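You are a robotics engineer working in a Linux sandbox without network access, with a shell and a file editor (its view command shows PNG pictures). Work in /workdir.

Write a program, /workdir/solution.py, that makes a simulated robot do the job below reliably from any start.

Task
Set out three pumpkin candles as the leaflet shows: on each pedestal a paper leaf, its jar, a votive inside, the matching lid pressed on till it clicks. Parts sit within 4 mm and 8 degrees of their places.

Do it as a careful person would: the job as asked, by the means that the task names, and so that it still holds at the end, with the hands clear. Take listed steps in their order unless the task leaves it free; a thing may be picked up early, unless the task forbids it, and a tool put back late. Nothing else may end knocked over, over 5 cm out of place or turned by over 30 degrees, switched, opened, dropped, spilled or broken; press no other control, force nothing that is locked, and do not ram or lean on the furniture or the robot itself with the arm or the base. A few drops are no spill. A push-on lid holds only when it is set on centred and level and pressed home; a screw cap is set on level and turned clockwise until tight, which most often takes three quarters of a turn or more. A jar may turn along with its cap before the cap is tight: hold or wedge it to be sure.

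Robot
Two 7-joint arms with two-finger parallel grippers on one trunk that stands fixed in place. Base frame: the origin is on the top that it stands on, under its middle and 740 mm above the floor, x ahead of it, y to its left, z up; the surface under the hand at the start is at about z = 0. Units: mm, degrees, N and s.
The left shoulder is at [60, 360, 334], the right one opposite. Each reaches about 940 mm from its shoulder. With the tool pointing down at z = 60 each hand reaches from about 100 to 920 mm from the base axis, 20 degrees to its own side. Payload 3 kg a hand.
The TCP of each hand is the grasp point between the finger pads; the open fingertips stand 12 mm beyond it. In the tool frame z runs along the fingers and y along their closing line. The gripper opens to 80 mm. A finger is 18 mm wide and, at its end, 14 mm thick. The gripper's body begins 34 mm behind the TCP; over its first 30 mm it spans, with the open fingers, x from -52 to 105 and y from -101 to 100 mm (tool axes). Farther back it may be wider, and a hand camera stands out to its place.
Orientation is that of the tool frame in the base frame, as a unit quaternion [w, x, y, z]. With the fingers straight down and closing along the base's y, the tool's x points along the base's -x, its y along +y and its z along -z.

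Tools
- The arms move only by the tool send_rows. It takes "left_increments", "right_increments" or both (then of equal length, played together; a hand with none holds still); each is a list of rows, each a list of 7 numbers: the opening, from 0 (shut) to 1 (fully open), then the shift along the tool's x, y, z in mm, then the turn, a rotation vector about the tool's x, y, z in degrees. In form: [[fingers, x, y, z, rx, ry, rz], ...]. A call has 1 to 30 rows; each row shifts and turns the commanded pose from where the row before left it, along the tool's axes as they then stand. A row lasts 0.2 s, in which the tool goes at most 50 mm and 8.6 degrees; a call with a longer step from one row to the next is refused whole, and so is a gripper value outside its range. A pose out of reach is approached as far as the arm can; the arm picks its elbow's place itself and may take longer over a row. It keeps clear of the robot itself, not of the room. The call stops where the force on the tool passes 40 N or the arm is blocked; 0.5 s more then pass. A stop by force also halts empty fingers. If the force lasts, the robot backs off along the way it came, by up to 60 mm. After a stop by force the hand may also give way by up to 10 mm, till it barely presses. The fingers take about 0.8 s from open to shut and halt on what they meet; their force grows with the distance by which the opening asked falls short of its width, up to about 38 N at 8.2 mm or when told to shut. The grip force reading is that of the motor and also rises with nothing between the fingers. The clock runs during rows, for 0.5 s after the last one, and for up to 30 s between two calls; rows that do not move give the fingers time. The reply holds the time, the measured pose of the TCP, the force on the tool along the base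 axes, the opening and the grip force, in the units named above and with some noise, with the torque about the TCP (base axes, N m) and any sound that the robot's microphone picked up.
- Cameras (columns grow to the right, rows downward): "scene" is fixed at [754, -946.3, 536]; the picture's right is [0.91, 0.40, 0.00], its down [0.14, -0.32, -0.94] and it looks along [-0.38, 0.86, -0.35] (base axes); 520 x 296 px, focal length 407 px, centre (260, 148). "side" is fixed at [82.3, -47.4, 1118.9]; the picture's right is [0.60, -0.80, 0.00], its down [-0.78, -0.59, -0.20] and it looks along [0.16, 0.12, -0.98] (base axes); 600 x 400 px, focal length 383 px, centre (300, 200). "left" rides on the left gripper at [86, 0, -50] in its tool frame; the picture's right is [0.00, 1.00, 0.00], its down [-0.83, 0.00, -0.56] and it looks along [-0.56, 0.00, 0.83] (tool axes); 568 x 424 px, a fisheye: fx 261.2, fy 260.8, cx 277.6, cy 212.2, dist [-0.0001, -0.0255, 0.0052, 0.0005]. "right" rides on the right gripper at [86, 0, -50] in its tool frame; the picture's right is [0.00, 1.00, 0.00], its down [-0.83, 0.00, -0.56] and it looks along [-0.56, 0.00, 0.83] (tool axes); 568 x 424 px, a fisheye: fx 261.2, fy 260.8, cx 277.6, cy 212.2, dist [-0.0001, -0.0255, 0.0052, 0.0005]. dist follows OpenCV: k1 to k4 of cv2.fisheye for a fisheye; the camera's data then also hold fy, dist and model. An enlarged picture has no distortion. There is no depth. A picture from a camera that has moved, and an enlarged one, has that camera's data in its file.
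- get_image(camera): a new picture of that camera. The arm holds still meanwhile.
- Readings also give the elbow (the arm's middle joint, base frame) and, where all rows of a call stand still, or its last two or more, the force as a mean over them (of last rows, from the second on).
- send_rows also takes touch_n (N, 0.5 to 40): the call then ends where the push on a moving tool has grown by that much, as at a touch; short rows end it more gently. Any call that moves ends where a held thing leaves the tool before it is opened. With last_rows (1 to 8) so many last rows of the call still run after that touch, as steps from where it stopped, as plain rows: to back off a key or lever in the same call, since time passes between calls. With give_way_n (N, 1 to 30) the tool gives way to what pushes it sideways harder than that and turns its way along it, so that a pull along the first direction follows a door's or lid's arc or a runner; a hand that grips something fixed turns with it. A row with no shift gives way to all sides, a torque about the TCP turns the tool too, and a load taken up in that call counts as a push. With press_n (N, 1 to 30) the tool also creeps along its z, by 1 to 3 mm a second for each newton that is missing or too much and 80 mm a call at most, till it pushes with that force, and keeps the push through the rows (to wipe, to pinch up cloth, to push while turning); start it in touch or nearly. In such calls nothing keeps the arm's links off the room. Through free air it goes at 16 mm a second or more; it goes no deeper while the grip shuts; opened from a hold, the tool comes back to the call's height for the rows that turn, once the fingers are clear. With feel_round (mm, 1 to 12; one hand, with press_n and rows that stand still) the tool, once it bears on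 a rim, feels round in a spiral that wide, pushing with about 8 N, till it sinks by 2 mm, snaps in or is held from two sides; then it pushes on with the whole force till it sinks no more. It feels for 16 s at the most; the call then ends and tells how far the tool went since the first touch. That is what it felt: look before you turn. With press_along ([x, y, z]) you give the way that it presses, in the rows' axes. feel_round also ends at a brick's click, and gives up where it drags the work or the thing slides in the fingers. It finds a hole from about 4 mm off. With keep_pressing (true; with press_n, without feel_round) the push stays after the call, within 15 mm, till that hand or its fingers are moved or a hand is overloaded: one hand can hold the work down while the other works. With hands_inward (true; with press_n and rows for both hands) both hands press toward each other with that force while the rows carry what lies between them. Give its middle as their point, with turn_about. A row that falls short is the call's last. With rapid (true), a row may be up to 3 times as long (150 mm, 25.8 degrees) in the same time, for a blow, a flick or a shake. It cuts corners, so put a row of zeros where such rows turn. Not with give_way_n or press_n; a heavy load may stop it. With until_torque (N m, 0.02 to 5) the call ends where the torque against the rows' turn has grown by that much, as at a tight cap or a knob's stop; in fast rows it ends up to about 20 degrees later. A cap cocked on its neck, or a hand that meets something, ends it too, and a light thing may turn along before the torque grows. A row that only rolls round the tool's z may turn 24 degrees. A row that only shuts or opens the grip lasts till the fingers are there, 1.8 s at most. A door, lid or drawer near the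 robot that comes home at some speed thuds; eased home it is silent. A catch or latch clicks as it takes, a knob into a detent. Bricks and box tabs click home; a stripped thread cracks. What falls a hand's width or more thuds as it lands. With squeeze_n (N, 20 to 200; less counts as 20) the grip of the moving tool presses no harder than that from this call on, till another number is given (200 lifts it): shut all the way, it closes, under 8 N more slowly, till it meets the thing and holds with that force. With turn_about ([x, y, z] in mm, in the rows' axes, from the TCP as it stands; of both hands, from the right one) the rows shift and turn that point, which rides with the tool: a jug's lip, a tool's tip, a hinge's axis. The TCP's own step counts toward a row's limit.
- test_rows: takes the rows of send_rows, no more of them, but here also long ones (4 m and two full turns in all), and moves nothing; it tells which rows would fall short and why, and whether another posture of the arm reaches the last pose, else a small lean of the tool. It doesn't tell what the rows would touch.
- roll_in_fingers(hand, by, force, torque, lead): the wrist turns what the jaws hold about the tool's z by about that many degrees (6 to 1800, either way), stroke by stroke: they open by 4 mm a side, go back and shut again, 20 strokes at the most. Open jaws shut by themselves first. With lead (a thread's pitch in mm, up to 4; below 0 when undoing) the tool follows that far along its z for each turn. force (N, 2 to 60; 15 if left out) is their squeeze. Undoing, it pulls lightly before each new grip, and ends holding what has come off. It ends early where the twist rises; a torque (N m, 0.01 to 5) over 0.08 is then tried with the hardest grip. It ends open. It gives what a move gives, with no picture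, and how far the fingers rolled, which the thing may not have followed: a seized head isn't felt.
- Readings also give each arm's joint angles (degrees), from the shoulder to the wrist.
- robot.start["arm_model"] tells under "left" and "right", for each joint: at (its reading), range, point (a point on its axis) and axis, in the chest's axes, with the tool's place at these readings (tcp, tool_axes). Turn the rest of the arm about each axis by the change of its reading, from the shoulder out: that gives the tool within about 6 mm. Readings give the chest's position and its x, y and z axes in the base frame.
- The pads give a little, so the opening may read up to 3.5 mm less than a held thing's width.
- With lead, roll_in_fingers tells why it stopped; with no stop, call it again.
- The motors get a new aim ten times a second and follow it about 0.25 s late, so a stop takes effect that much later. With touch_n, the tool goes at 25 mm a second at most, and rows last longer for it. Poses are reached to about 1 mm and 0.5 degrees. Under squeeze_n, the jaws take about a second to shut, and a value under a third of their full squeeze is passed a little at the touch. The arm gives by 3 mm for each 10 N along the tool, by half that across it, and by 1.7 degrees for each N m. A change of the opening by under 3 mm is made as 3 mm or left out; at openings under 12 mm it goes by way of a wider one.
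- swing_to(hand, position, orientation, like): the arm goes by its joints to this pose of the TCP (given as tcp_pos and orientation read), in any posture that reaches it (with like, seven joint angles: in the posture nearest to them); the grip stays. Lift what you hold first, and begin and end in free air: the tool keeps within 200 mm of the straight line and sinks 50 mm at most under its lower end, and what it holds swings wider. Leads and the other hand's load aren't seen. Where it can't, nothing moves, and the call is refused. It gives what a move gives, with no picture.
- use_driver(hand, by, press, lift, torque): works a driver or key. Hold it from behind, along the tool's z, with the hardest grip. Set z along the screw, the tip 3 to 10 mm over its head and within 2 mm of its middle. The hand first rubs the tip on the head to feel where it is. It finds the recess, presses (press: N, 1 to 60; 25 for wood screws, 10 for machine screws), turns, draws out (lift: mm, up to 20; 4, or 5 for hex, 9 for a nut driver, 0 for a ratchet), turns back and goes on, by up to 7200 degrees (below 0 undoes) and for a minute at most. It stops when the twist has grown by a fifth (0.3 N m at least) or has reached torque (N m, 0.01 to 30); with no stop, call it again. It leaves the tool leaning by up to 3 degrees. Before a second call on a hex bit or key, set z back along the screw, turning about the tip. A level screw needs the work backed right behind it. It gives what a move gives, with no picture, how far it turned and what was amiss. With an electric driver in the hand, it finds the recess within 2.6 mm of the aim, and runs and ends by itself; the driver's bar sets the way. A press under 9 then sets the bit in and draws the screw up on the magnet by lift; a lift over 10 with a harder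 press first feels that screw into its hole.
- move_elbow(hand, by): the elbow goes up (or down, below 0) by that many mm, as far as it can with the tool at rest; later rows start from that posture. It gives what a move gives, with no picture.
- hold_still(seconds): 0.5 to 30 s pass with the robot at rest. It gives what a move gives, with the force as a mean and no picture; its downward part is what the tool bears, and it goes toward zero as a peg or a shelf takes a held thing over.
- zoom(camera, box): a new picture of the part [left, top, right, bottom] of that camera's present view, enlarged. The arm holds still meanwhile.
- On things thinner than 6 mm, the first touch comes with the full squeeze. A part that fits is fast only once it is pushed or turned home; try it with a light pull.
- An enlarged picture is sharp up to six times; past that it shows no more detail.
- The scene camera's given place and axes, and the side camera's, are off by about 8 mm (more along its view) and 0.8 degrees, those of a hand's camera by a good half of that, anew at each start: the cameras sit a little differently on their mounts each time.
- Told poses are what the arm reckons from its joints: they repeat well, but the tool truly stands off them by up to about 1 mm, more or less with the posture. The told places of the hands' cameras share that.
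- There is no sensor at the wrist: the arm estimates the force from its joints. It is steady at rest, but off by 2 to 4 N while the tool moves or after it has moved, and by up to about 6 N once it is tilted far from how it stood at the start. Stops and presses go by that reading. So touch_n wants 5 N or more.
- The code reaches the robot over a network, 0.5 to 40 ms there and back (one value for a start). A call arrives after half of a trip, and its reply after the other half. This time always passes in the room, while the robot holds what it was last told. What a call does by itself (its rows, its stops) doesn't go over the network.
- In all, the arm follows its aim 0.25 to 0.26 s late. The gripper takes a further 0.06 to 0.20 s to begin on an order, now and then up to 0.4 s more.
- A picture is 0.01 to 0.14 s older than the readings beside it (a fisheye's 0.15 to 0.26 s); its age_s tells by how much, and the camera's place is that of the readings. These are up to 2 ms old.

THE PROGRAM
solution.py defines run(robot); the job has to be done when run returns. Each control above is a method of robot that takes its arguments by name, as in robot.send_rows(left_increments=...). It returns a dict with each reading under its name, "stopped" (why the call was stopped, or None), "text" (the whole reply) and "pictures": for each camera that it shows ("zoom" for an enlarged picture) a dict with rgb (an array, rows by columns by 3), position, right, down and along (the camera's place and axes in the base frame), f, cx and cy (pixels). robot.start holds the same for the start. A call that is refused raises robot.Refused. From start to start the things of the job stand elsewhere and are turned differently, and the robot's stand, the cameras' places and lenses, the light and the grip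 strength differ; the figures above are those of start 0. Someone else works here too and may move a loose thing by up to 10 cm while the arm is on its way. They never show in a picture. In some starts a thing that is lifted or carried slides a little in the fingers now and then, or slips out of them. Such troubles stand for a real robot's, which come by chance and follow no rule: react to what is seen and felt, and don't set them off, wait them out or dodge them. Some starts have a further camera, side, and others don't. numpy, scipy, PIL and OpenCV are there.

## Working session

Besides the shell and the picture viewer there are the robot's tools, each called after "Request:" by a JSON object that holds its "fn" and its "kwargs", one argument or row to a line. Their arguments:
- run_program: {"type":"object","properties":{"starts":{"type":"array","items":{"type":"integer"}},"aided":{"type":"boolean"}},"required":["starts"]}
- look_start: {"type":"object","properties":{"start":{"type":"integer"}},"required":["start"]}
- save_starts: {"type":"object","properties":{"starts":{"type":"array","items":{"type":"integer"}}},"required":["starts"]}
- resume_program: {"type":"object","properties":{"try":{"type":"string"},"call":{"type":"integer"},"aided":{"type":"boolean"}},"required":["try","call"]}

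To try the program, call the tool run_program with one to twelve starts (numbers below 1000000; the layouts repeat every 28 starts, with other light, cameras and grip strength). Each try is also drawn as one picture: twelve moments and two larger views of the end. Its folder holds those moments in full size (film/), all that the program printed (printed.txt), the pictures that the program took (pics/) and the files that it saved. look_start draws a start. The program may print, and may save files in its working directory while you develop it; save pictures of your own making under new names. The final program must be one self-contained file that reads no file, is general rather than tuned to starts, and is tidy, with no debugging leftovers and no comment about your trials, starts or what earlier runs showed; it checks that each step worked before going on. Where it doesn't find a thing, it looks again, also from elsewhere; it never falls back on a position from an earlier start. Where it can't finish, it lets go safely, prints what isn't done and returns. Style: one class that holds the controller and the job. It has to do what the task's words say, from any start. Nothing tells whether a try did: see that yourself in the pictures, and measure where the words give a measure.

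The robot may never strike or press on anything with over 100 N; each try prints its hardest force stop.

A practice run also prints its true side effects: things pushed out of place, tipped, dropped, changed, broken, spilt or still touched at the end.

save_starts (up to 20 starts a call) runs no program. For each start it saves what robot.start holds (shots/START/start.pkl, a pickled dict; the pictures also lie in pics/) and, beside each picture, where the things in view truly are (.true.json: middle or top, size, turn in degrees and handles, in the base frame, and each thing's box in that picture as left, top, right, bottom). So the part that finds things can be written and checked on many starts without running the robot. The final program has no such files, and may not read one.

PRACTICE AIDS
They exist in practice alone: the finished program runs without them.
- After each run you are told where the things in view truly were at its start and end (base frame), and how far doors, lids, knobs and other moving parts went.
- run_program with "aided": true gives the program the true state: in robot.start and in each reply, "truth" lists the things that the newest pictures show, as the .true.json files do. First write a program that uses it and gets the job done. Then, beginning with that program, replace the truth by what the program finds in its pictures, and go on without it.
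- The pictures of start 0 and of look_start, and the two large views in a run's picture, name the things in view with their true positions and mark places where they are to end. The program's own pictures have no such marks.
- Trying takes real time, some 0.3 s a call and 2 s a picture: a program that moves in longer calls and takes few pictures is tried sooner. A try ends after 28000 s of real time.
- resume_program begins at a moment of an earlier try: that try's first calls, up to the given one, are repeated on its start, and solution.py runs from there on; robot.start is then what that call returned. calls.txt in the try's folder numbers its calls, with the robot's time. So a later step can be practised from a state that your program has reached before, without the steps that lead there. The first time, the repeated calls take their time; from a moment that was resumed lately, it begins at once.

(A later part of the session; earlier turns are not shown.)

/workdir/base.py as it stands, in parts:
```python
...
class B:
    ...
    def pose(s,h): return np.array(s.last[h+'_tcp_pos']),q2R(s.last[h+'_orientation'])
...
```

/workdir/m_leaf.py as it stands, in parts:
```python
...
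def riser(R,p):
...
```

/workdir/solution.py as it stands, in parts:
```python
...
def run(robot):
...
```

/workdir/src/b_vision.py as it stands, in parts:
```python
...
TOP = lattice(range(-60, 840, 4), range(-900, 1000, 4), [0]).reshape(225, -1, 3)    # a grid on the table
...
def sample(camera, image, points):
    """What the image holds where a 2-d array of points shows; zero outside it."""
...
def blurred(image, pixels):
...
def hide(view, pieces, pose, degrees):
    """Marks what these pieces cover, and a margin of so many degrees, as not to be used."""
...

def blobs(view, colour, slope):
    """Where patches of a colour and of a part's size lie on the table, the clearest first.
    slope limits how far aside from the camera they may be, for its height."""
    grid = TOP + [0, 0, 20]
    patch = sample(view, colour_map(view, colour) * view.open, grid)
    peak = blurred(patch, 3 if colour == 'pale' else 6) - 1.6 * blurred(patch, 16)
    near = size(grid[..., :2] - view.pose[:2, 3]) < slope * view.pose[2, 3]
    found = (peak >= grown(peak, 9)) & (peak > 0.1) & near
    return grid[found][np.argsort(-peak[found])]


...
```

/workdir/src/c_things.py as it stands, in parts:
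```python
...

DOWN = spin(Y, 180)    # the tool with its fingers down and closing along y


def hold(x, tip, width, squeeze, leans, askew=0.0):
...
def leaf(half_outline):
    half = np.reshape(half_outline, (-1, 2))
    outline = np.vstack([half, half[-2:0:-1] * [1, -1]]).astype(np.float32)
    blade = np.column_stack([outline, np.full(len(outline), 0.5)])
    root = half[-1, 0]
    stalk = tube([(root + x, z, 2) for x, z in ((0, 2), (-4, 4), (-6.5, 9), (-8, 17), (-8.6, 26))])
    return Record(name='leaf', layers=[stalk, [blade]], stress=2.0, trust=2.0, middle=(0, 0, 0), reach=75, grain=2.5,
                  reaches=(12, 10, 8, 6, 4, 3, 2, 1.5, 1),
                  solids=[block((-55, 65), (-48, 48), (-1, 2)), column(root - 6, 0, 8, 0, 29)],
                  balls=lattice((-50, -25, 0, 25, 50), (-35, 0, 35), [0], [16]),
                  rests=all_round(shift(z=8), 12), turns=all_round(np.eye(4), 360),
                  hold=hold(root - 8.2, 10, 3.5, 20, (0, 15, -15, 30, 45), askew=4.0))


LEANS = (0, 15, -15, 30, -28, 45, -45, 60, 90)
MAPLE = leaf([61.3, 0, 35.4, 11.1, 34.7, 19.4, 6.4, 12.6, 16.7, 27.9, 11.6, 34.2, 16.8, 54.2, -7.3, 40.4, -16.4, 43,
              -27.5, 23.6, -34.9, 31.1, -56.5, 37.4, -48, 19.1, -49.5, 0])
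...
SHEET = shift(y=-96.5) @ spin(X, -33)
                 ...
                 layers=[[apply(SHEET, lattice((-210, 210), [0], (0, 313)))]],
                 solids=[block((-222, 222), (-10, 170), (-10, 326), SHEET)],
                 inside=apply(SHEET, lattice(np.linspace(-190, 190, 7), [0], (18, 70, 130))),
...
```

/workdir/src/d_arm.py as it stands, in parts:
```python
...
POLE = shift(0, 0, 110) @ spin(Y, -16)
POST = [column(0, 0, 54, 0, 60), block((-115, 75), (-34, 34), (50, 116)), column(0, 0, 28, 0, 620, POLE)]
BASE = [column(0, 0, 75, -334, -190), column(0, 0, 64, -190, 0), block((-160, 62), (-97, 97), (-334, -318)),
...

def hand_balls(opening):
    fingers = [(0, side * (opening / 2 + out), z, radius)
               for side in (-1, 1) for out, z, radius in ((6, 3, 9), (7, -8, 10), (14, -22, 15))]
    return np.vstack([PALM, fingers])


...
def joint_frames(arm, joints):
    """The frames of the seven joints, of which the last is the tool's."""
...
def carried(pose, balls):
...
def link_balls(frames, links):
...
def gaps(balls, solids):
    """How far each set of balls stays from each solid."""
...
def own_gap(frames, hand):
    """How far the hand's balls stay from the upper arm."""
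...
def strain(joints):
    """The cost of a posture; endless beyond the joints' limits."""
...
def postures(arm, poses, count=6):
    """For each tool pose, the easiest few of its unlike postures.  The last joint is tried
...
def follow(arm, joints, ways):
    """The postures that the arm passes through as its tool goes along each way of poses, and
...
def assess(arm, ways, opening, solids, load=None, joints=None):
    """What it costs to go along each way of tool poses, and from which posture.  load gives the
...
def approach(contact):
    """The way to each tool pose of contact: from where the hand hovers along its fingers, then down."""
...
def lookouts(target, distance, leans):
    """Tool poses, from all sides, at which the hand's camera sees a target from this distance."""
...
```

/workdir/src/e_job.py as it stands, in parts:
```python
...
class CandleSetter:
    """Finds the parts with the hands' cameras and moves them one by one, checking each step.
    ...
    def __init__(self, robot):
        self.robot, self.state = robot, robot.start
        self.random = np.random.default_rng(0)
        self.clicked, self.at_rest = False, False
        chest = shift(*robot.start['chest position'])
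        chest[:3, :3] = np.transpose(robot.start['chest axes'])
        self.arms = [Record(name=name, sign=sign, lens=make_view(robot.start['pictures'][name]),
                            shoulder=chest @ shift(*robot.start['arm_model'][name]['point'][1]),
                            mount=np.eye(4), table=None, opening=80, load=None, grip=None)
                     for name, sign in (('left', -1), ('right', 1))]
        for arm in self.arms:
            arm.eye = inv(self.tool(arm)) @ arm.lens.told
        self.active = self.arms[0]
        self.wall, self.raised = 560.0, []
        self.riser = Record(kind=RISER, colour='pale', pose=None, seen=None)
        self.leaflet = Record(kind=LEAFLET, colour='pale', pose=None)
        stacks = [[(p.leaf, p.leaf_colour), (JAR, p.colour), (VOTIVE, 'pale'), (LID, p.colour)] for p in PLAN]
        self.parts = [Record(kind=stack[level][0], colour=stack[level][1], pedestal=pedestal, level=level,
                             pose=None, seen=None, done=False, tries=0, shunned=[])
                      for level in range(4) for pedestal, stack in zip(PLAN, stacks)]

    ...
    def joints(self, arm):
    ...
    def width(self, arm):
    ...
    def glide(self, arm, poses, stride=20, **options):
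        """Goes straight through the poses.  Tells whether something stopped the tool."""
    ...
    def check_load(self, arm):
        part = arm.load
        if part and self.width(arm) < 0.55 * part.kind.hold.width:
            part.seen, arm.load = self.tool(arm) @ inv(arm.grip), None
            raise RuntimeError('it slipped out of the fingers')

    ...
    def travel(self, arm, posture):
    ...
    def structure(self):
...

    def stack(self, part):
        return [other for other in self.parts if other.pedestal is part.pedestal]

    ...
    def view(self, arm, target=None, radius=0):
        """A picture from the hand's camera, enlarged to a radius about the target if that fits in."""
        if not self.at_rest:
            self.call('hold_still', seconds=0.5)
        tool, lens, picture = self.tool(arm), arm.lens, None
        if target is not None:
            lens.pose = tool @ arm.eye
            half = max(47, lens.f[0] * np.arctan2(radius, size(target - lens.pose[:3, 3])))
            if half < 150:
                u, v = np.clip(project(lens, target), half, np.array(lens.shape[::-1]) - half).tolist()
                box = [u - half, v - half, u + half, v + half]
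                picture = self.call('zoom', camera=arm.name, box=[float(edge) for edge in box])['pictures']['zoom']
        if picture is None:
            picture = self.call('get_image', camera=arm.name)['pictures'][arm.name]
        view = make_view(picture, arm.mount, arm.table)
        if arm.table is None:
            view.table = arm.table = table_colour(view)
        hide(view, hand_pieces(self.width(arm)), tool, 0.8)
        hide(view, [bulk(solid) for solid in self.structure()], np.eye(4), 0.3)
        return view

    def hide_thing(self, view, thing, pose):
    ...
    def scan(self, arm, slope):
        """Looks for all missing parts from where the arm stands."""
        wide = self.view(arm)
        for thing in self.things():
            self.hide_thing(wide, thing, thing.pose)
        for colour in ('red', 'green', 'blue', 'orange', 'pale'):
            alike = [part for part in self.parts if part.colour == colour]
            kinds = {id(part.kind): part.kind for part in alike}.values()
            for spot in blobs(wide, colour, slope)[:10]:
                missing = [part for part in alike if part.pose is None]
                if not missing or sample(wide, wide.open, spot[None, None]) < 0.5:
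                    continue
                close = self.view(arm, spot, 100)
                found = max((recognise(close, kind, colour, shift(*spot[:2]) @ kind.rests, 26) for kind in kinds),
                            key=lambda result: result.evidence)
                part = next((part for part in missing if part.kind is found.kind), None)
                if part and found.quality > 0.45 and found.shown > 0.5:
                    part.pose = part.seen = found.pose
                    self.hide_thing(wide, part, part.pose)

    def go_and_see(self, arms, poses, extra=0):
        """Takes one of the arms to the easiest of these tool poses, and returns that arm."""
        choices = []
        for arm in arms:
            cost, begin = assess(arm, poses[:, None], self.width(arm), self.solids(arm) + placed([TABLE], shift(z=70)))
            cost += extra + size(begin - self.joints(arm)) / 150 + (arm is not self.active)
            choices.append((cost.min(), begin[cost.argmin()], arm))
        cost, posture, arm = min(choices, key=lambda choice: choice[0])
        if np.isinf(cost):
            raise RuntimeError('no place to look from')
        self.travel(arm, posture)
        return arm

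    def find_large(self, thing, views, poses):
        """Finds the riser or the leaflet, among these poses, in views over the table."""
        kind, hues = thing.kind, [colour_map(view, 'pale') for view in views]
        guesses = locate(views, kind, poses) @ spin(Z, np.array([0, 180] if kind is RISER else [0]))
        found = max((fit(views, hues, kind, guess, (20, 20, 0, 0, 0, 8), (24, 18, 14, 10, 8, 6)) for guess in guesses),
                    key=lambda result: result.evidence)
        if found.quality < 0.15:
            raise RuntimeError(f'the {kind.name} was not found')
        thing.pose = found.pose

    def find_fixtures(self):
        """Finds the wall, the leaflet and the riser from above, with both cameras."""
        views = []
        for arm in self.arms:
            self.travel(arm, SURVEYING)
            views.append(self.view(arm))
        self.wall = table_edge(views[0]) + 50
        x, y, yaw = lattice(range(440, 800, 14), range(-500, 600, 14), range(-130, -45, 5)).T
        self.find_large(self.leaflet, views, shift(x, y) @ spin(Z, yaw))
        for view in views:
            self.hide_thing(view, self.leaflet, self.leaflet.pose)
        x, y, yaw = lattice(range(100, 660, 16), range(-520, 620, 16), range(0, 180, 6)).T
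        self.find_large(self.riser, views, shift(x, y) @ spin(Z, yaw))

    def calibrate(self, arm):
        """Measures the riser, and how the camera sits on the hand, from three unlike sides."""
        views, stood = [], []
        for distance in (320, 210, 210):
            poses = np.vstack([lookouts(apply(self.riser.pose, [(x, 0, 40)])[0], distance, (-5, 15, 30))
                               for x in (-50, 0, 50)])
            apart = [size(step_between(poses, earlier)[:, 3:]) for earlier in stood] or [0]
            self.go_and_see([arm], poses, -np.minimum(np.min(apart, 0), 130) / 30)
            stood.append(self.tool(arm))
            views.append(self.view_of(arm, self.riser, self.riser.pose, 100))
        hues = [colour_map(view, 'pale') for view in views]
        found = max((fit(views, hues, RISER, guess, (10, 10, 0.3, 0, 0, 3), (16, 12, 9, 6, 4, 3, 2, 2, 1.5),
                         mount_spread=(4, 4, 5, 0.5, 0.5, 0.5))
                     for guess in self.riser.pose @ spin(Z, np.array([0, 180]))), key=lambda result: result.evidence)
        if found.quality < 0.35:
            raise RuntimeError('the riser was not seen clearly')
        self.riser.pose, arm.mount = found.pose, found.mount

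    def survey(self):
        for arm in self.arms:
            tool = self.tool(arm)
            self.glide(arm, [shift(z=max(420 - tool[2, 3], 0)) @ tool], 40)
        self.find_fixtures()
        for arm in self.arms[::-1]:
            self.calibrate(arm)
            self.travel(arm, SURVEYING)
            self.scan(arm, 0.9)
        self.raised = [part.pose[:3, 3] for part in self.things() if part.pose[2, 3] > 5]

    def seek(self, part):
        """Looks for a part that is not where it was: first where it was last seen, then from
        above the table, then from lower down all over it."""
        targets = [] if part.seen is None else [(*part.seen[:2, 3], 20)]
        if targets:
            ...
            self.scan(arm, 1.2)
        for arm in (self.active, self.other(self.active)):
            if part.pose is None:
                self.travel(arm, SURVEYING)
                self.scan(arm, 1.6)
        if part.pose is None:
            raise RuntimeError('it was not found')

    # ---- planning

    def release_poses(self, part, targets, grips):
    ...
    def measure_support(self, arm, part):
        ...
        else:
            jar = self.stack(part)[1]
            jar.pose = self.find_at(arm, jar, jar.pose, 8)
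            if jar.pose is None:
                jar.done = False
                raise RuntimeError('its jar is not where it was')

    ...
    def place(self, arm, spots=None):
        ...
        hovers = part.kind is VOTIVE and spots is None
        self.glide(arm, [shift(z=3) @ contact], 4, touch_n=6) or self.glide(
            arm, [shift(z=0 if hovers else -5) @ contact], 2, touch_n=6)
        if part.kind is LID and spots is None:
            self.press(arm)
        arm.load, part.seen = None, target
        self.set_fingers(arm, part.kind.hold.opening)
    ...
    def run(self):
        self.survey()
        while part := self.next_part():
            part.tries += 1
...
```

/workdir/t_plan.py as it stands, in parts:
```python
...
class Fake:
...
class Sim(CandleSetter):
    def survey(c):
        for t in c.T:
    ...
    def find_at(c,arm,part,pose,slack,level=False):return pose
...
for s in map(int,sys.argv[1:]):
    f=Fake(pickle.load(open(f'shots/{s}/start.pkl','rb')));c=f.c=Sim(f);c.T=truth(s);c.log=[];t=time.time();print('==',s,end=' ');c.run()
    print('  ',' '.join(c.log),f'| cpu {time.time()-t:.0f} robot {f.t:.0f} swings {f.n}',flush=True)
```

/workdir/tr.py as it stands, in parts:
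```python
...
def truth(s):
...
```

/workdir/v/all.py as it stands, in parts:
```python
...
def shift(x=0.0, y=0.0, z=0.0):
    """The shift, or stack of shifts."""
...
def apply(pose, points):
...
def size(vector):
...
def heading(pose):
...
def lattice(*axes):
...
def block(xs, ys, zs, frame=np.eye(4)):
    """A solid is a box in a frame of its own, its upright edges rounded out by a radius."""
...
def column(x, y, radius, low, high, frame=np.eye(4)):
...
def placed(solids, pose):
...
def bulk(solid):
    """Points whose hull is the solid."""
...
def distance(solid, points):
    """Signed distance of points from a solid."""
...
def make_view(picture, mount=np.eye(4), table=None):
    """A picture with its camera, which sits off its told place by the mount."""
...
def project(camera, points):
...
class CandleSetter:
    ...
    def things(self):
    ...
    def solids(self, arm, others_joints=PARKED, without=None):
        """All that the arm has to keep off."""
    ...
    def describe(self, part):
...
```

```bash
cd /workdir; cat > t_why.py <<'EOF'
import sys
args=sys.argv[1:];sys.argv=sys.argv[:1]
exec(open('t_plan.py').read())
def why(c,part):
    h=part.kind.hold;contacts=part.pose@h.grips;ways=approach(contacts)
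    print(c.describe(part),part.pose[:3,3],heading(part.pose).round(),'grip at',contacts[0,:3,3])
    for arm in c.arms:
        sol=c.solids(arm,without=part)
        names=['table','wall','post0','post1','pole']+['Lb%d'%i for i in range(4)]+['Rb%d'%i for i in range(4)]
        names+=['oarm']*(len(sol)-len(names)-sum(len(t.kind.solids) for t in c.things() if t is not part))
        for t in c.things():
            if t is not part:names+=[t.colour[:3]+t.kind.name]*len(t.kind.solids)
        hand=carried(ways,hand_balls(h.opening));g=gaps(hand,sol).min(1)
        load=carried(ways@inv(h.grips)[:,None],part.kind.balls);ps=gaps(load,sol);gl=ps[:,:3].min(1)+np.maximum(8-ps[:,-1],0)
        rows=[]
        for k in np.argsort(-np.minimum(g.min(1),gl.min(1)))[:60]:
            st=postures(arm,ways[k:k+1,0])[0];ok=np.isfinite(strain(st))
            txt=f'lean {h.lean[k]:.0f} yaw {h.yaw[k]:.0f} hand {g[k].min():.0f} {names[g[k].argmin()]} load {gl[k].min():.0f} {names[gl[k].argmin()]} ik {ok.sum()}'
            best=-99
            if ok.any():
                p,sm=follow(arm,st[ok],np.repeat(ways[k:k+1],ok.sum(),0));fr=joint_frames(arm,p)
                f=gaps(link_balls(fr,FOREARM),sol).min(1)-5;o=own_gap(fr,hand[k][None]).min(1)-10;s=strain(p).max(1)
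                m=np.minimum(f.min(1),o[:,0])-100*~np.isfinite(s)-100*~sm;j=m.argmax();best=min(m[j],g[k].min(),gl[k].min())
                txt+=f' fore {f[j].min():.0f} {names[f[j].argmin()]} own {o[j,0]:.0f} strain {s[j]:.1f} sm {sm[j]} q {p[j,-1].round()}'
            rows.append((best,txt))
        for b,t in sorted(rows,reverse=True)[:4]:print('  ',arm.name,t)
class W(Sim):
    def plan(c,part):
        try:return super().plan(part)
        except RuntimeError:
            if not getattr(part,'told',0):why(c,part)
            part.told=1;part.tries=99;raise
for s in map(int,args):
    f=Fake(pickle.load(open(f'shots/{s}/start.pkl','rb')));c=f.c=W(f);c.T=truth(s);c.log=[];print('==',s);c.run()
EOF
export OMP_NUM_THREADS=1; (python t_why.py 5 10 19 > /tmp/a.txt & python t_why.py 22 23 27 > /tmp/b.txt; wait); cat /tmp/a.txt /tmp/b.txt
```

```text
== 5
blue lid [102. -20.   0.] -32.0 grip at [102.  -20.   36.5]
   left lean 60 yaw 72 hand 0 post1 load -2 post1 ik 6 fore 82 oraleaf own 182 strain 1.9 sm True q [ 25.  29.  36. 151.  94.  43.   4.]
   left lean 60 yaw 54 hand 6 post1 load -2 post1 ik 6 fore 65 blujar own 220 strain 1.3 sm True q [ 29.  30.  31. 146.  70.  47.  14.]
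   left lean 60 yaw 36 hand 13 post1 load -2 post1 ik 6 fore 61 oralid own 252 strain 0.9 sm True q [ 33.  32.  28. 140.  49.  54.  21.]
   left lean 60 yaw 18 hand 12 post1 load -2 post1 ik 6 fore 79 oralid own 276 strain 0.7 sm True q [ 37.  36.  27. 132.  31.  62.  24.]
   right lean 60 yaw 72 hand 0 post1 load -2 post1 ik 6 fore 82 oraleaf own 255 strain 0.7 sm True q [ 50.  35.  19. 129.  16.  73.  17.]
   right lean 60 yaw 54 hand 6 post1 load -2 post1 ik 6 fore 65 blujar own 244 strain 0.7 sm True q [ 38.  33.  25. 135.  26.  65.  21.]
   right lean 60 yaw 36 hand 13 post1 load -2 post1 ik 6 fore 61 oralid own 236 strain 0.8 sm True q [ 31.  31.  28. 142.  40.  57.  20.]
   right lean 60 yaw 18 hand 12 post1 load -2 post1 ik 6 fore 79 oralid own 210 strain 1.0 sm True q [ 33.  27.  25. 149.  62.  53.  13.]
blue lid: no grip reaches it and its place
Not done: blue lid
== 10
orange leaf [ 55.2 197.   11. ] -120.0 grip at [ 89.  255.4  33. ]
   left lean 45 yaw 54 hand -15 Lb0 load 11 Lb3 ik 6 fore 71 post1 own 48 strain inf sm True q [-16.  33.  61. 171. -47.  56.  36.]
   left lean 45 yaw 36 hand -15 Lb0 load 11 Lb3 ik 6 fore 44 post1 own 48 strain inf sm True q [-15. -33. 119. 171.  47.  55. -36.]
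   left lean 45 yaw 72 hand -12 Lb0 load 11 Lb3 ik 6 fore 33 Lb1 own 43 strain inf sm True q [-30. -36. 116. 170.  60.  66. -32.]
   left lean 45 yaw 18 hand -12 Lb0 load 11 Lb3 ik 4 fore 24 pole own 53 strain inf sm True q [  9. -52. 118. 170.  61.  67. -52.]
   right lean 45 yaw 90 hand -6 Lb0 load 11 Lb3 ik 6 fore 65 oarm own 371 strain 2.2 sm True q [ 24.  66.  54. 118. -13.  14.  98.]
   right lean 45 yaw 0 hand -8 Lb3 load 11 Lb3 ik 6 fore 9 pole own 296 strain 3.0 sm True q [  68.   39.   20.  117. -125.   32.  -42.]
   right lean 45 yaw 18 hand -12 Lb0 load 11 Lb3 ik 6 fore 24 pole own 246 strain 3.9 sm True q [  43.   49.   41.  117. -144.   30.  -58.]
   right lean 45 yaw 72 hand -12 Lb0 load 11 Lb3 ik 6 fore 37 oarm own 324 strain 2.2 sm True q [ 30.  61.  54. 124.  21.  -6.  85.]
orange leaf: no grip reaches it and its place
orange jar [101.  21.   0.] -179.0 grip at [101.  21.  32.]
   left lean 60 yaw 216 hand 9 post1 load -3 post1 ik 6 fore 44 redleaf own 163 strain 1.9 sm True q [ 18.  29.  38. 155.  88.  42.   2.]
   left lean -28 yaw 54 hand -0 post1 load -3 post1 ik 6 fore 68 paljar own 71 strain 4.2 sm True q [  -2.   46.   50.  151. -136.    7.   48.]
   left lean -28 yaw 36 hand 3 post1 load -3 post1 ik 6 fore 46 paljar own 129 strain 5.0 sm True q [  16.   38.   35.  145. -129.   -9.   31.]
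   left lean -28 yaw 342 hand 2 post1 load -3 post1 ik 6 fore 87 paljar own 183 strain 1.4 sm True q [  13.   29.   53.  155.   -5.   26. -126.]
   right lean 60 yaw 234 hand 2 post1 load -3 post1 ik 6 fore 64 oarm own 270 strain 1.5 sm True q [ 24.  59.  50. 115. -19.  84.  40.]
   right lean 60 yaw 216 hand 9 post1 load -3 post1 ik 6 fore 45 paljar own 291 strain 0.8 sm True q [ 49.  39.  21. 122.  17.  74.  21.]
   right lean -28 yaw 54 hand -0 post1 load -3 post1 ik 6 fore 92 pole own 245 strain 2.2 sm True q [   0.   71.   70.  135.  -61.   72. -115.]
   right lean -28 yaw 36 hand 3 post1 load -3 post1 ik 6 fore 95 table own 243 strain 2.0 sm True q [  -4.   69.   68.  138.  -59.   62. -102.]
orange jar: no grip reaches it and its place
Not done: orange leaf, orange jar, blue jar, votive for the orange jar, votive for the blue jar, orange lid, blue lid
== 19
votive for the blue jar [79. 50.  0.] -99.0 grip at [79.  50.  31.5]
   left lean -28 yaw 342 hand -7 post1 load -4 post1 ik 6 fore 43 pole own 22 strain 6.0 sm True q [ 141.   17.  -47.  162.  134.   31. -152.]
   left lean 45 yaw 144 hand -9 greleaf load -4 post1 ik 6 fore 21 orajar own 57 strain 4.8 sm True q [ -2.  43.  63. 156. 124.   9. -27.]
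   left lean 45 yaw 90 hand -13 post1 load -4 post1 ik 6 fore 28 orajar own 197 strain 0.8 sm True q [ 36.  22.  32. 153.  42.  41.  20.]
   left lean 30 yaw 108 hand -13 post1 load -4 post1 ik 6 fore 51 orajar own 164 strain 1.8 sm True q [ 50.  14.  29. 160.  71.  25.  19.]
   right lean -28 yaw 342 hand -7 post1 load -4 post1 ik 6 fore 26 oarm own 289 strain 1.0 sm True q [  40.   33.   40.  134.  -17.   49. -148.]
   right lean -28 yaw 0 hand -7 post1 load -4 post1 ik 6 fore -1 oarm own 303 strain 1.2 sm True q [  54.   30.   30.  132.  -16.   51. -163.]
   right lean -28 yaw 18 hand -7 post0 load -4 post1 ik 6 fore -7 oarm own 285 strain 1.6 sm True q [  36.   40.   50.  130.  -41.   61. -160.]
   right lean 45 yaw 144 hand -9 greleaf load -4 post1 ik 6 fore 21 orajar own 304 strain 0.7 sm True q [ 59.  33.  19. 125.  15.  63.  22.]
votive for the blue jar: no grip reaches it and its place
Not done: votive for the blue jar, blue lid
== 22
orange leaf [184.5 482.2  11. ] 65.0 grip at [156. 421.  33.]
   left lean 45 yaw 18 hand 1 Lb0 load 25 Lb0 ik 3 fore 69 Lb1 own 64 strain inf sm True q [  -0.  -82. -123.  170.  -78.   92.   69.]
   left lean 45 yaw 0 hand -5 Lb0 load 25 Lb0 ik 6 fore 54 wall own 56 strain inf sm True q [  32.  -49. -118.  170.  -58.   63.   53.]
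   left lean 45 yaw 342 hand -9 Lb0 load 25 Lb0 ik 6 fore 83 Lb1 own 51 strain inf sm True q [  49.  -41. -118.  170.  -52.   60.   43.]
   left lean 45 yaw 306 hand -8 Lb0 load 25 Lb0 ik 6 fore 50 Lb1 own 53 strain inf sm True q [-114.  -35.  119.  171.   45.   54.  -40.]
   right lean 45 yaw 270 hand -5 Lb0 load 25 Lb0 ik 5 fore 27 oarm own 461 strain 3.7 sm True q [ 42.  88.  61.  62. -23.  49.  97.]
   right lean 30 yaw 288 hand -17 Lb0 load 25 Lb0 ik 4 fore -5 oarm own 454 strain 3.8 sm True q [ 58.  86.  51.  39. -24.  70.  86.]
   right lean 30 yaw 270 hand -17 Lb0 load 25 Lb0 ik 5 fore -20 oarm own 460 strain 2.6 sm True q [56. 73. 38. 62. -8. 47. 98.]
   right lean 45 yaw 252 hand -32 Lb0 load 25 Lb0 ik 6 fore -10 oarm own 435 strain 2.4 sm True q [69. 62. 14. 74. 54. 34. 73.]
orange leaf: no grip reaches it and its place
Not done: orange leaf, blue jar, votive for the blue jar, blue lid
== 23
orange leaf [ 80.8 188.6   0. ] -77.0 grip at [ 65.6 254.4  22. ]
   left lean 45 yaw 0 hand -17 Lb0 load 13 Lb2 ik 6 fore 37 post1 own 53 strain inf sm True q [-19. -33. 125. 170.  53.  56. -33.]
   left lean 45 yaw 18 hand -14 Lb0 load 13 Lb2 ik 6 fore 31 wall own 60 strain inf sm True q [-26.  52.  58. 169. -63.  66.  53.]
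   left lean 45 yaw 342 hand -18 Lb0 load 13 Lb2 ik 6 fore 18 pole own 56 strain inf sm True q [ -6. -35. 124. 170.  51.  55. -38.]
   left lean 45 yaw 36 hand -9 Lb0 load 13 Lb2 ik 3 fore 14 Lb1 own 51 strain inf sm True q [-16. -58. 116. 169.  79.  89. -35.]
   right lean 45 yaw 36 hand -9 Lb0 load 13 Lb2 ik 6 fore 31 post1 own 340 strain 2.1 sm True q [ 32.  62.  53. 122.  15.  -2.  85.]
   right lean 45 yaw 18 hand -14 Lb0 load 13 Lb2 ik 6 fore 19 post1 own 285 strain 3.2 sm True q [ 33.  68.  58. 124.  29. -22.  83.]
   right lean 45 yaw 324 hand -15 Lb0 load 13 Lb2 ik 6 fore -3 pole own 279 strain 3.3 sm True q [  62.   42.   27.  117. -133.   33.  -44.]
   right lean 45 yaw 0 hand -17 Lb0 load 13 Lb2 ik 6 fore 26 orajar own 243 strain 4.8 sm True q [  27.   69.   54.  112. -148.   19.  -95.]
orange leaf: no grip reaches it and its place
Not done: orange leaf, blue jar, votive for the blue jar, blue lid
== 27
orange leaf [172.4 477.8   0. ] 13.0 grip at [106.6 462.6  22. ]
   left lean 45 yaw 72 hand -9 Lb0 load 11 Lb0 ik 6 fore 38 Lb1 own 55 strain 3.7 sm True q [ 31.  75. -64. 165.  79. 100. -46.]
   left lean 45 yaw 36 hand -10 Lb0 load 11 Lb0 ik 6 fore 38 Lb1 own 61 strain 3.7 sm True q [ 54.  78. -61. 166.  76.  94. -58.]
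   left lean 45 yaw 90 hand -5 Lb0 load 11 Lb0 ik 4 fore 80 Lb1 own 67 strain inf sm True q [ -17.  -74. -122.  168.  -75.   85.   64.]
   left lean 45 yaw 54 hand -11 Lb0 load 11 Lb0 ik 6 fore 80 Lb1 own 57 strain inf sm True q [  38.  -31. -126.  169.  -46.   53.   33.]
   right lean 45 yaw 324 hand -52 Lb0 load 11 Lb0 ik 5 fore -28 Lb1 own 457 strain 4.2 sm True q [67. 90. 39. 32.  7. 59. 87.]
   right lean 15 yaw 252 hand -61 oarm load -1 Lb0 ik 6 fore -72 Lb1 own 456 strain 3.9 sm True q [  62.   85.   54.   51.  -68.   53. -157.]
   right lean -15 yaw 72 hand -61 oarm load -1 Lb0 ik 6 fore -72 Lb1 own 456 strain 3.5 sm True q [ 62.  85.  54.  51. -68.  53.  23.]
   right lean 15 yaw 270 hand -51 Lb1 load 3 Lb0 ik 3 fore -77 oarm own 455 strain 3.7 sm True q [  63.   82.   48.   50.  -54.   50. -181.]
orange leaf: no grip reaches it and its place
Not done: orange leaf, blue jar, votive for the blue jar, blue lid
```

```bash
cd /workdir; cat > t_post.py <<'EOF'
from lib import *
from PIL import Image
ims=[]
for s in (0,3,5,7,10,19):
    st=pickle.load(open(f'shots/{s}/start.pkl','rb'))
    p=st['pictures']['scene'];v=make_view(p)
    c=project(v,np.array([[0,0,70.]]))[0];im=p['rgb'][:,:,::-1]
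    M=np.array([[5,0,200-5*c[0]],[0,5,200-5*c[1]]]);big=cv2.warpAffine(im,M,(400,400),flags=cv2.INTER_CUBIC)
    ims.append(big)
cv2.imwrite('v/post.png',np.vstack([np.hstack(ims[:3]),np.hstack(ims[3:])]))
EOF
python t_post.py; python tr.py 19 5 10; ls runs/010_start28 runs/010_start28/pics | head -40; cat m_env.py | head -40
```

```text
== 19 ['scene', 'right', 'left', 'side'] [472.8, 299.3, 302.9] [556.8, -57.0, 331.4] [0.1, -0.0, 334.2]
votcand [416, -189, 19] y-120; votcand [415, -53, 19] y84; votcand [79, 50, 19] y-99; blujar [364, 301, 24] y113; orajar [63, 208, 24] y177; whijar [132, -129, 24] y64; greleaf [319, 584, 26] y96 T11; redleaf [517, 612, 24] y145 T12; oraleaf [106, 518, 22] y-9 T9; canleaf [556, 217, 133] y-89; blulid [179, -234, 25] y137; oralid [360, 77, 25] y40; whilid [333, -86, 25] y55; learest [329, 539, 8] y-80; grerise [217, 241, 38] y-87
== 5 ['scene', 'right', 'left', 'side'] [665.4, 143.4, 298.2] [479.9, -289.0, 283.8] [0.0, 0.0, 334.0]
votcand [409, -136, 19] y2; votcand [291, 23, 19] y153; votcand [373, -215, 19] y-145; blujar [263, 181, 24] y-118; orajar [166, 174, 24] y-24; whijar [237, 307, 24] y-51; greleaf [298, 496, 30] y-91; redleaf [476, 525, 25] y99 T13; oraleaf [145, 562, 30] y-83; canleaf [675, 201, 133] y-87; blulid [102, -20, 25] y-32; oralid [587, -170, 25] y-153; whilid [285, -186, 25] y-36; grerise [434, 125, 38] y-82
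== 10 ['scene', 'right', 'left', 'side'] [542.1, -49.9, 295.6] [694.3, -360.4, 295.6] [-0.1, -0.0, 334.0]
votcand [172, -168, 19] y-25; votcand [530, -390, 19] y130; votcand [450, -551, 19] y19; blujar [145, -69, 24] y-135; orajar [101, 21, 24] y-179; whijar [192, -345, 24] y-109; greleaf [250, 193, 30] y-84; redleaf [383, 204, 30] y-82; oraleaf [57, 200, 25] y-120 T12; canleaf [679, -110, 133] y-91; blulid [333, -557, 25] y-106; oralid [350, -423, 25] y55; whilid [131, -480, 25] y-164; grerise [323, -106, 38] y-89
runs/010_start28:
calls.txt
film
film.png
pics
printed.txt
solution.py
survey.pkl

runs/010_start28/pics:
000_left.json
000_left.png
000_right.json
000_right.png
000_scene.json
000_scene.png
000_side.json
000_side.png
007_left.json
007_left.png
008_right.json
008_right.png
009_zoom.json
009_zoom.png
010_zoom.json
010_zoom.png
011_zoom.json
011_zoom.png
012_zoom.json
012_zoom.png
013_zoom.json
013_zoom.png
014_zoom.json
014_zoom.png
015_zoom.json
015_zoom.png
016_zoom.json
016_zoom.png
017_zoom.json
017_zoom.png
from vis import *
from pk import *
import pickle,re
from tr import truth
from kin import Arm
from base import DOWN,Rz
np.set_printoptions(suppress=True,linewidth=200)
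cal=np.load('cal0.npy');ims=[]
S=[np.vstack([ring(50,0),ring(50,50)]),box(-110,70,-30,30,85,112),np.vstack([ring(22,110),ring(22,700,-170)])]
for sy in(360,-360): S+=[np.vstack([ring(72,0,60,sy),ring(60,140,60,sy)]),box(-94,60,sy-95,sy+95,0,12),box(-70,60,sy-65,sy+65,0,90)]
for p in (L(6,'pole0z'),L(6,'pole1z'),L(6,'birch4'),L(6,'pole1'),L(5,'r0'),L(5,'r2')):
    v=View(p,cal);im=bgr(p)
    for s in S:
        if ((s-v.p)@v.R[:,2]).min()>10: cv2.polylines(im,[cv2.convexHull(v.project(s).astype(np.int32))],True,(0,255,0))
    ims.append(im)
mont(ims,'v/a.png',3,0.9)
ims=[]
for s in (0,6,7,10,23,9,12,15,17,19,21,26):
    d=pickle.load(open(f'shots/{s}/start.pkl','rb'))
    X,Y=np.meshgrid(np.arange(900,-200,-5.),np.arange(1100,-900,-5.),indexing='ij');acc=None
    for c in('side','scene'):
        v=View(d['pictures'][c]);uv=v.project(np.stack([X,Y,0*X],-1)).astype(np.float32)
        im=cv2.remap(v.rgb[:,:,::-1],uv[...,0],uv[...,1],1).copy()
        acc=im if acc is None else np.where(acc.max(2,keepdims=True)>0,acc,im)
    for y in range(-800,1200,200): cv2.line(acc,((1100-y)//5,200),((1100-y)//5,220),(0,255,0))
    cv2.putText(acc,str(s),(5,15),0,.5,(0,255,0));ims.append(acc)
mont(ims,'v/b.png',4)
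d=pickle.load(open('shots/0/start.pkl','rb'));a=Arm(d['arm_model']['left'],np.array(d['chest position']))
for run in('006_start0','007_start20'):
    prev=None;k=0
    for l in open(f'runs/{run}/printed.txt'):
        m=re.search(r' q (\[[^]]*\])',l)
        if not m or not l.startswith('left'): continue
        q=np.array(eval(m[1]))
        if l.startswith('left go') and prev is not None and k%5==0:
            p0,R0=a.fk(np.radians(prev))[:2];p1,R1=a.fk(np.radians(q))[:2];qq=np.radians(prev)
            for t in np.linspace(0,1,30): qq,e=a.ik(p0[0]*(1-t)+p1[0]*t,R1[0],qq,it=2)
            print(prev,'obs d',(q-prev).round(0),'model-obs',(np.degrees(qq[0])-q).round(1))
        k+=l.startswith('left go');prev=q
```

View /workdir/v/post.png

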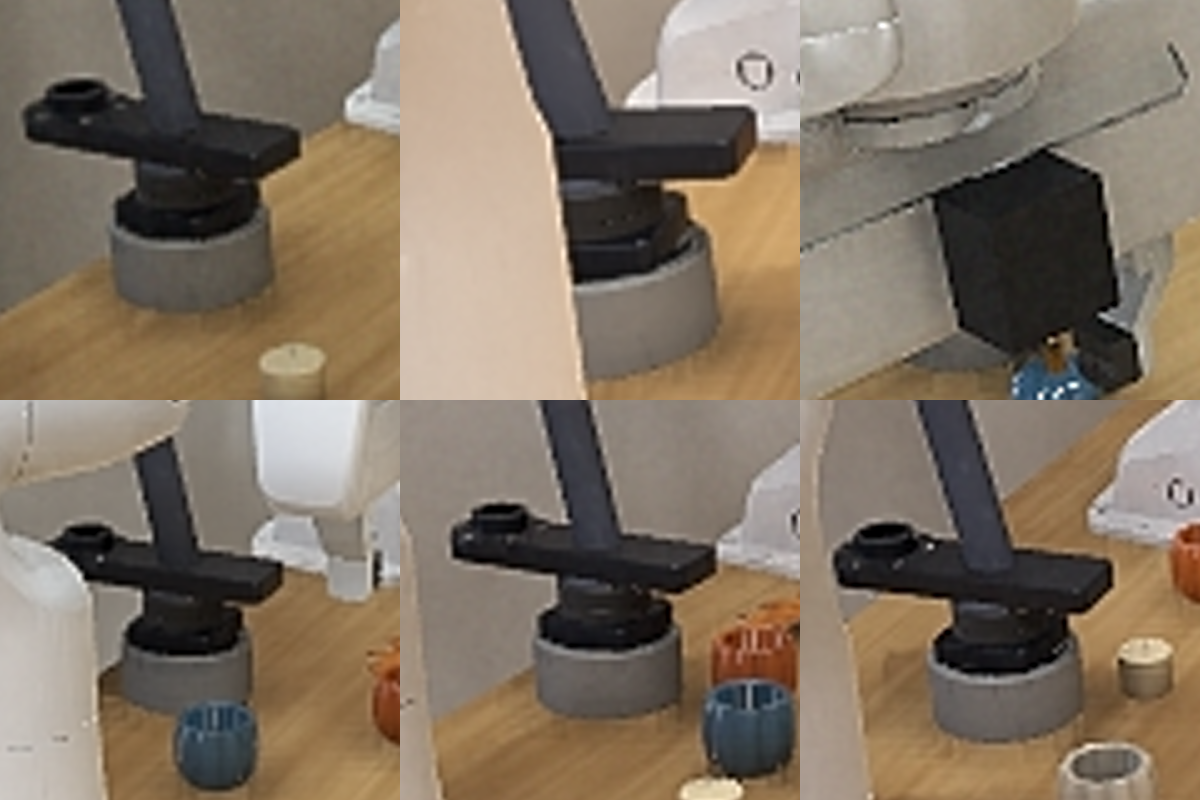

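```bash
cd /workdir; python - <<'EOF'
import re
p='src/d_arm.py';s=open(p).read()
a=s.index('POST = [');b=s.index('def hand_balls')
s=s[:a]+'''POST = [column(0, 0, 51, 0, 86), block((-112, 71), (-31, 31), (84, 113)), column(0, 0, 25, 0, 620, POLE)]
BASE = [column(0, 0, 73, -334, -290), column(0, 0, 69, -290, -240), column(0, 0, 64, -240, 0),
        block((-160, 2), (-96, 96), (-334, -320)), block((-160, 0), (-70, 70), (-334, -240))]


'''+s[b:]
open(p,'w').write(s)
p='src/c_things.py';s=open(p).read()
s=s.replace("(0, 15, -15, 30, 45), askew=4.0","LEANS[:-2], askew=4.0").replace("LEANS = (0, 15, -15, 30, -28, 45, -45, 60, 90)\n","")
s=s.replace("closing along y\n","closing along y\nLEANS = (0, 15, -15, 30, -24, 45, -33, 58, -45, 90)\n",1)
open(p,'w').write(s)
EOF
sed -i "s/'Lb%d'%i for i in range(4)/'Lb%d'%i for i in range(5)/; s/'Rb%d'%i for i in range(4)/'Rb%d'%i for i in range(5)/" t_why.py
sed -i "s/c.run()$/c.run();print(' '.join(c.log))/" t_why.py
export OMP_NUM_THREADS=1; (python t_why.py 5 10 19 > /tmp/a.txt & python t_why.py 22 23 27 > /tmp/b.txt; wait); cat /tmp/a.txt /tmp/b.txt
```

```text
== 5
All three candles are set out.
redL:l0/0+1 greL:l15/2+1 oraL:l15/2+1 whiJ:r0/1+1 oraJ:r0/1+0 bluJ:r0/0+0 votV:r0/0+3 votV:r15/1+2 votV:r15/1+2 whiL:l0/1+1 oraL:r0/0+0 bluL:r24/6+2
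== 10
All three candles are set out.
redL:r0/1+1 greL:r0/1+1 oraL:l58/9>> oraL:l0/1+0 whiJ:l15/2+1 oraJ:l24/5+2 bluJ:l0/1+0 votV:l0/1+2 votV:r15/1+3 votV:r15/1+2 whiL:r58/8+5 oraL:l15/3+3 bluL:r0/1+1
== 19
votive for the blue jar [79. 50.  0.] -99.0 grip at [79.  50.  31.5]
   left lean -33 yaw 342 hand -6 greleaf load 17 post1 ik 6 fore 6 blujar own 6 strain 5.6 sm True q [ -20.   59.   54.  159. -147.   21.   50.]
   left lean -24 yaw 0 hand -7 post1 load 13 post1 ik 6 fore 19 pole own 37 strain 7.4 sm True q [ 132.   17.  -36.  159.  150.   19. -149.]
   left lean -24 yaw 342 hand -8 post1 load 13 post1 ik 6 fore 32 pole own 32 strain 5.7 sm True q [ 142.   18.  -46.  161.  131.   26. -147.]
   left lean 30 yaw 90 hand -9 post1 load 9 post1 ik 6 fore 60 orajar own 201 strain 1.2 sm True q [ 62.  14.  17. 158.  53.  31.  19.]
   right lean -33 yaw 342 hand -6 greleaf load 17 post1 ik 6 fore 16 oarm own 312 strain 1.0 sm True q [  53.   31.   29.  130.   -5.   54. -157.]
   right lean -24 yaw 0 hand -7 post1 load 13 post1 ik 6 fore 14 oarm own 272 strain 1.4 sm True q [  30.   40.   52.  134.  -38.   54. -147.]
   right lean -24 yaw 342 hand -8 post1 load 13 post1 ik 6 fore 36 oarm own 265 strain 1.6 sm True q [  15.   54.   62.  133.  -50.   58. -125.]
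   right lean 30 yaw 90 hand -9 post1 load 9 post1 ik 6 fore 57 pole own 204 strain 1.9 sm True q [ 13.  42.  53. 150. -18.  14.  88.]
votive for the blue jar: no grip reaches it and its place
Not done: votive for the blue jar, blue lid
redL:l45/5+5 greL:l15/3+3 oraL:l45/6+3 whiJ:r30/3+3 oraJ:r30/5+2 bluJ:r0/1+0 votV:r24/2+4 votV:r0/0+2 whiL:r24/4+4 oraL:r0/1+1
== 22
All three candles are set out.
redL:l0/0+1 greL:l15/1+1 oraL:l58/7>> oraL:r0/1+1 whiJ:r0/1+0 oraJ:r24/2+2 bluJ:r0/1+0 votV:r15/2+2 votV:r15/1+2 votV:l0/1+2 whiL:r0/2+0 oraL:r15/1+0 bluL:r15/1+0
== 23
All three candles are set out.
redL:l0/0+2 greL:r15/2+1 oraL:r45/11+4 whiJ:l0/0+1 oraJ:l15/2+1 bluJ:l0/1+0 votV:r30/2+3 votV:r15/1+2 votV:l0/1+2 whiL:r30/3+4 oraL:r0/1+3 bluL:r15/1+3
== 27
All three candles are set out.
redL:l15/1+1 greL:l0/1+1 oraL:l58/9>> oraL:l0/2+1 whiJ:l15/1+1 oraJ:r0/1+0 bluJ:l15/1+2 votV:l15/1+3 votV:l0/1+2 votV:r15/1+2 whiL:r15/2+3 oraL:r0/0+0 bluL:r0/1+0
```

```bash
cd /workdir; python - <<'EOF'
p='src/e_job.py';s=open(p).read()
def rep(a,b,n=1):
    global s
    assert s.count(a)>=1,a
    s=s.replace(a,b,n)
rep("""        self.wall, self.raised = 560.0, []
""","""        self.wall, self.raised, self.unseen = 560.0, [], np.ones(TOP.shape[:2])
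""")
rep("""        hide(view, [bulk(solid) for solid in self.structure()], np.eye(4), 0.3)""","""        hide(view, [bulk(solid) for solid in self.structure()], np.eye(4), 0.6)""")
rep("""            self.hide_thing(wide, thing, thing.pose)
        for colour in""","""            self.hide_thing(wide, thing, thing.pose)
        near = size(TOP[..., :2] - wide.pose[:2, 3]) < slope * wide.pose[2, 3]
        self.unseen *= 1 - 0.8 * near * sample(wide, wide.open, TOP)
        for colour in""")
rep("blobs(wide, colour, slope)[:10]","blobs(wide, colour, near & self.table_top())[:10]")
rep('''    def stack(self, part):''','''    def table_top(self):
        """Where on the table's grid a part can lie."""
        return (TOP[..., 0] < 770) & (TOP[..., 1] > -760) & (TOP[..., 1] < self.wall - 50)

    def stack(self, part):''')
a=s.index("    def go_and_see");b=s.index("    def find_large")
s=s[:a]+'''    def go_and_see(self, arms, target, poses, extra=0):
        """Takes one of the arms to the easiest of these tool poses from which its camera has a
        free view of the target, and returns that arm."""
        choices = []
        for arm in arms:
            solids = self.solids(arm, without=self.riser if target[2] > 30 else None)
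            sight = np.linspace((poses @ arm.eye)[:, :3, 3], target, 12)[:-1]
            blocked = np.any([distance(solid, sight) < 5 for solid in solids], (0, 1))
            cost, begin = assess(arm, poses[:, None], self.width(arm), self.solids(arm) + placed([TABLE], shift(z=70)))
            cost += extra + 6 * blocked + size(begin - self.joints(arm)) / 150 + (arm is not self.active)
            choices.append((cost.min(), begin[cost.argmin()], arm))
        cost, posture, arm = min(choices, key=lambda choice: choice[0])
        if np.isinf(cost):
            raise RuntimeError('no place to look from')
        self.travel(arm, posture)
        return arm

'''+s[b:]
rep('''    def find_fixtures(self):
        """Finds the wall, the leaflet and the riser from above, with both cameras."""
        views = []
        for arm in self.arms:
            self.travel(arm, SURVEYING)''','''    def find_fixtures(self, posture):
        """Finds the wall, the leaflet and the riser from above, with both cameras."""
        views = []
        for arm in self.arms:
            self.travel(arm, posture)''')
rep("""        for distance in (320, 210, 210):
            poses = np.vstack([lookouts(apply(self.riser.pose, [(x, 0, 40)])[0], distance, (-5, 15, 30))
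                               for x in (-50, 0, 50)])""","""        targets = apply(self.riser.pose, lattice((-50, 0, 50), [0], [40]))
        for away in (320, 210, 210):
            poses = np.vstack([lookouts(target, away, (-5, 15, 30)) for target in targets])""")
rep("self.go_and_see([arm], poses, -np","self.go_and_see([arm], targets[1], poses, -np")
a=s.index("    def survey(self)");b=s.index("    # ---- planning")
s=s[:a]+'''    def survey(self, posture):
        """Finds what can be seen from above, with the arms in this posture."""
        for arm in self.arms:
            tool = self.tool(arm)
            self.glide(arm, [shift(z=max(420 - tool[2, 3], 0)) @ tool], 40)
        self.find_fixtures(posture)
        for arm in self.arms[::-1]:
            self.calibrate(arm)
            self.travel(arm, posture)
            self.scan(arm, 0.9)

    def lose(self, part, pose):
        """Notes that a part is no longer where it was."""
        part.pose, part.done = None, False
        self.unseen = np.maximum(self.unseen, 0.15 + np.exp(-(size(TOP[..., :2] - pose[:2, 3]) / 150) ** 2))

    def seek(self, parts, looks):
        """Looks for missing parts, each time at the place where they most likely have gone unseen."""
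        for _ in range(looks):
            if all(part.pose is not None for part in parts):
                return
            solids = self.structure() + [s for thing in self.things() for s in placed(thing.kind.solids, thing.pose)]
            free = np.min([distance(solid, TOP + [0, 0, 10]) for solid in solids], 0) > 20
            hope = blurred(self.unseen * free * self.table_top(), 12)
            target = TOP.reshape(-1, 3)[hope.argmax()] + [0, 0, 20]
            self.unseen *= 1 - 0.5 * (size(TOP - target) < 100)
            poses = np.vstack([lookouts(target, away, (5, 20, 34)) for away in (330, 450)])
            self.scan(self.go_and_see(self.arms, target, poses), 1.1)

'''+s[b:]
rep("""            part.seen, arm.load = self.tool(arm) @ inv(arm.grip), None
""","""            self.lose(part, self.tool(arm))
            arm.load = None
""")
rep("part.pose = part.seen = found.pose","part.pose = found.pose")
rep("""        if part.pose is None:
            raise RuntimeError('it is not where it was')
        part.seen = part.pose
""","""        if part.pose is None:
            self.lose(part, expected)
            raise RuntimeError('it is not where it was')
""")
rep("""            jar = self.stack(part)[1]
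            jar.pose = self.find_at(arm, jar, jar.pose, 8)
            if jar.pose is None:
                jar.done = False
""","""            jar = self.stack(part)[1]
            expected, jar.pose = jar.pose, self.find_at(arm, jar, jar.pose, 8)
            if jar.pose is None:
                self.lose(jar, expected)
""")
rep("""        self.glide(arm, [shift(z=3) @ contact], 4, touch_n=6) or self.glide(
            arm, [shift(z=0 if hovers else -5) @ contact], 2, touch_n=6)
""","""        self.glide(arm, [shift(z=0 if hovers else -5) @ contact], 2, touch_n=6)
""")
rep("arm.load, part.seen = None, target","arm.load = None")
rep("""        if part.pose is None:
            raise RuntimeError('it is not where it was set down')""","""        if part.pose is None:
            self.lose(part, target)
            raise RuntimeError('it is not where it was set down')""")
rep("""        if part.pose is None:
            self.seek(part)
""","""        self.seek([part], 4)
        if part.pose is None:
            raise RuntimeError('it was not found')
""")
rep("""        self.survey()
""","""        self.survey(SURVEYING)
        self.seek(self.parts, 10)
        self.raised = [part.pose[:3, 3] for part in self.things() if part.pose[2, 3] > 5]
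""")
rep("pose=None, seen=None, done","pose=None, done");rep("pose=None, seen=None)","pose=None)")
open(p,'w').write(s)
p='src/b_vision.py';s=open(p).read()
rep('''def blobs(view, colour, slope):
    """Where patches of a colour and of a part's size lie on the table, the clearest first.
    slope limits how far aside from the camera they may be, for its height."""''','''def blobs(view, colour, region):
    """Where patches of a colour and of a part's size lie in a region of the table, the clearest first."""''')
rep("""    near = size(grid[..., :2] - view.pose[:2, 3]) < slope * view.pose[2, 3]
""","")
rep("(peak > 0.1) & near","(peak > 0.1) & region")
open(p,'w').write(s)
p='src/c_things.py';s=open(p).read()
rep("solids=[block((-55, 65), (-48, 48), (-1, 2)), column(root - 6, 0, 8, 0, 29)]","solids=[column(-12, 0, 50, -1, 2), column(18, 0, 50, -1, 2), column(root - 6, 0, 8, 0, 29)]")
rep("block((-222, 222), (-10, 170), (-10, 326), SHEET)","block((-224, 224), (-15, 170), (-10, 326), SHEET)")
open(p,'w').write(s)
EOF
sed -i 's/def survey(c):/def seek(c,*a):pass\n    def survey(c,posture):/' t_plan.py
cat > dev_tail.py <<'EOF'


import pickle, time, traceback, inspect
np.set_printoptions(suppress=True, precision=1, linewidth=200)
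class Tap:
    def __init__(s, robot):
        s.robot, s.start, s.Refused = robot, robot.start, robot.Refused; s.log = []; s.keep('start', {}, robot.start); s.truth = {}
    def keep(s, name, k, r):
        s.log.append((name, k, {**r, 'pictures': {c: {a: b for a, b in p.items() if a != 'rgb'} for c, p in r.get('pictures', {}).items()}} if isinstance(r, dict) else str(r)))
    def __getattr__(s, name):
        def call(**k):
            try: r = getattr(s.robot, name)(**k)
            except s.Refused as e: s.keep(name, k, e); raise
            s.keep(name, k, r); s.truth = r.get('truth', s.truth); return r
        return call
def run(robot):
    tap = Tap(robot)
    try: CandleSetter(tap).run()
    except Exception: print(traceback.format_exc()[-900:])
    finally: pickle.dump(tap.log, open('log.pkl', 'wb'))
EOF
cat > mk.py <<'EOF'
import sys
src=''.join(open(f'/workdir/src/{n}.py').read() for n in('a_head','b_vision','c_things','d_arm','e_job'))
if sys.argv[1:]!=['final']:src+=open('/workdir/dev_tail.py').read()
open('/workdir/solution.py','w').write(src);compile(src,'solution.py','exec')
EOF
python mk.py; export OMP_NUM_THREADS=1; python t_why.py 19 | tail -4; df -h /workdir | tail -1; du -sh runs; cat runs/010_start28/calls.txt | head -14
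```

```text
   right lean -24 yaw 0 hand -7 post1 load 13 post1 ik 6 fore 14 oarm own 272 strain 1.4 sm True q [  30.   40.   52.  134.  -38.   54. -147.]
votive for the blue jar: no grip reaches it and its place
Not done: votive for the blue jar, blue lid
redL:l45/5+5 greL:l15/3+3 oraL:l45/6+3 whiJ:r30/3+3 oraJ:r30/4+2 bluJ:r0/1+0 votV:r24/2+4 votV:r0/0+2 whiL:r24/4+4 oraL:r0/1+1
/dev/vda        252G  2.1G   80G   3% /
562M	runs
1 1.0 s send_rows
2 2.1 s send_rows
3 3.8 s swing_to
4 5.5 s swing_to
5 6.5 s hold_still
6 6.5 s get_image
7 6.6 s get_image
8 6.6 s zoom
9 6.7 s zoom
10 6.7 s zoom
11 6.8 s zoom
12 6.8 s zoom
13 6.9 s zoom
14 6.9 s zoom
```

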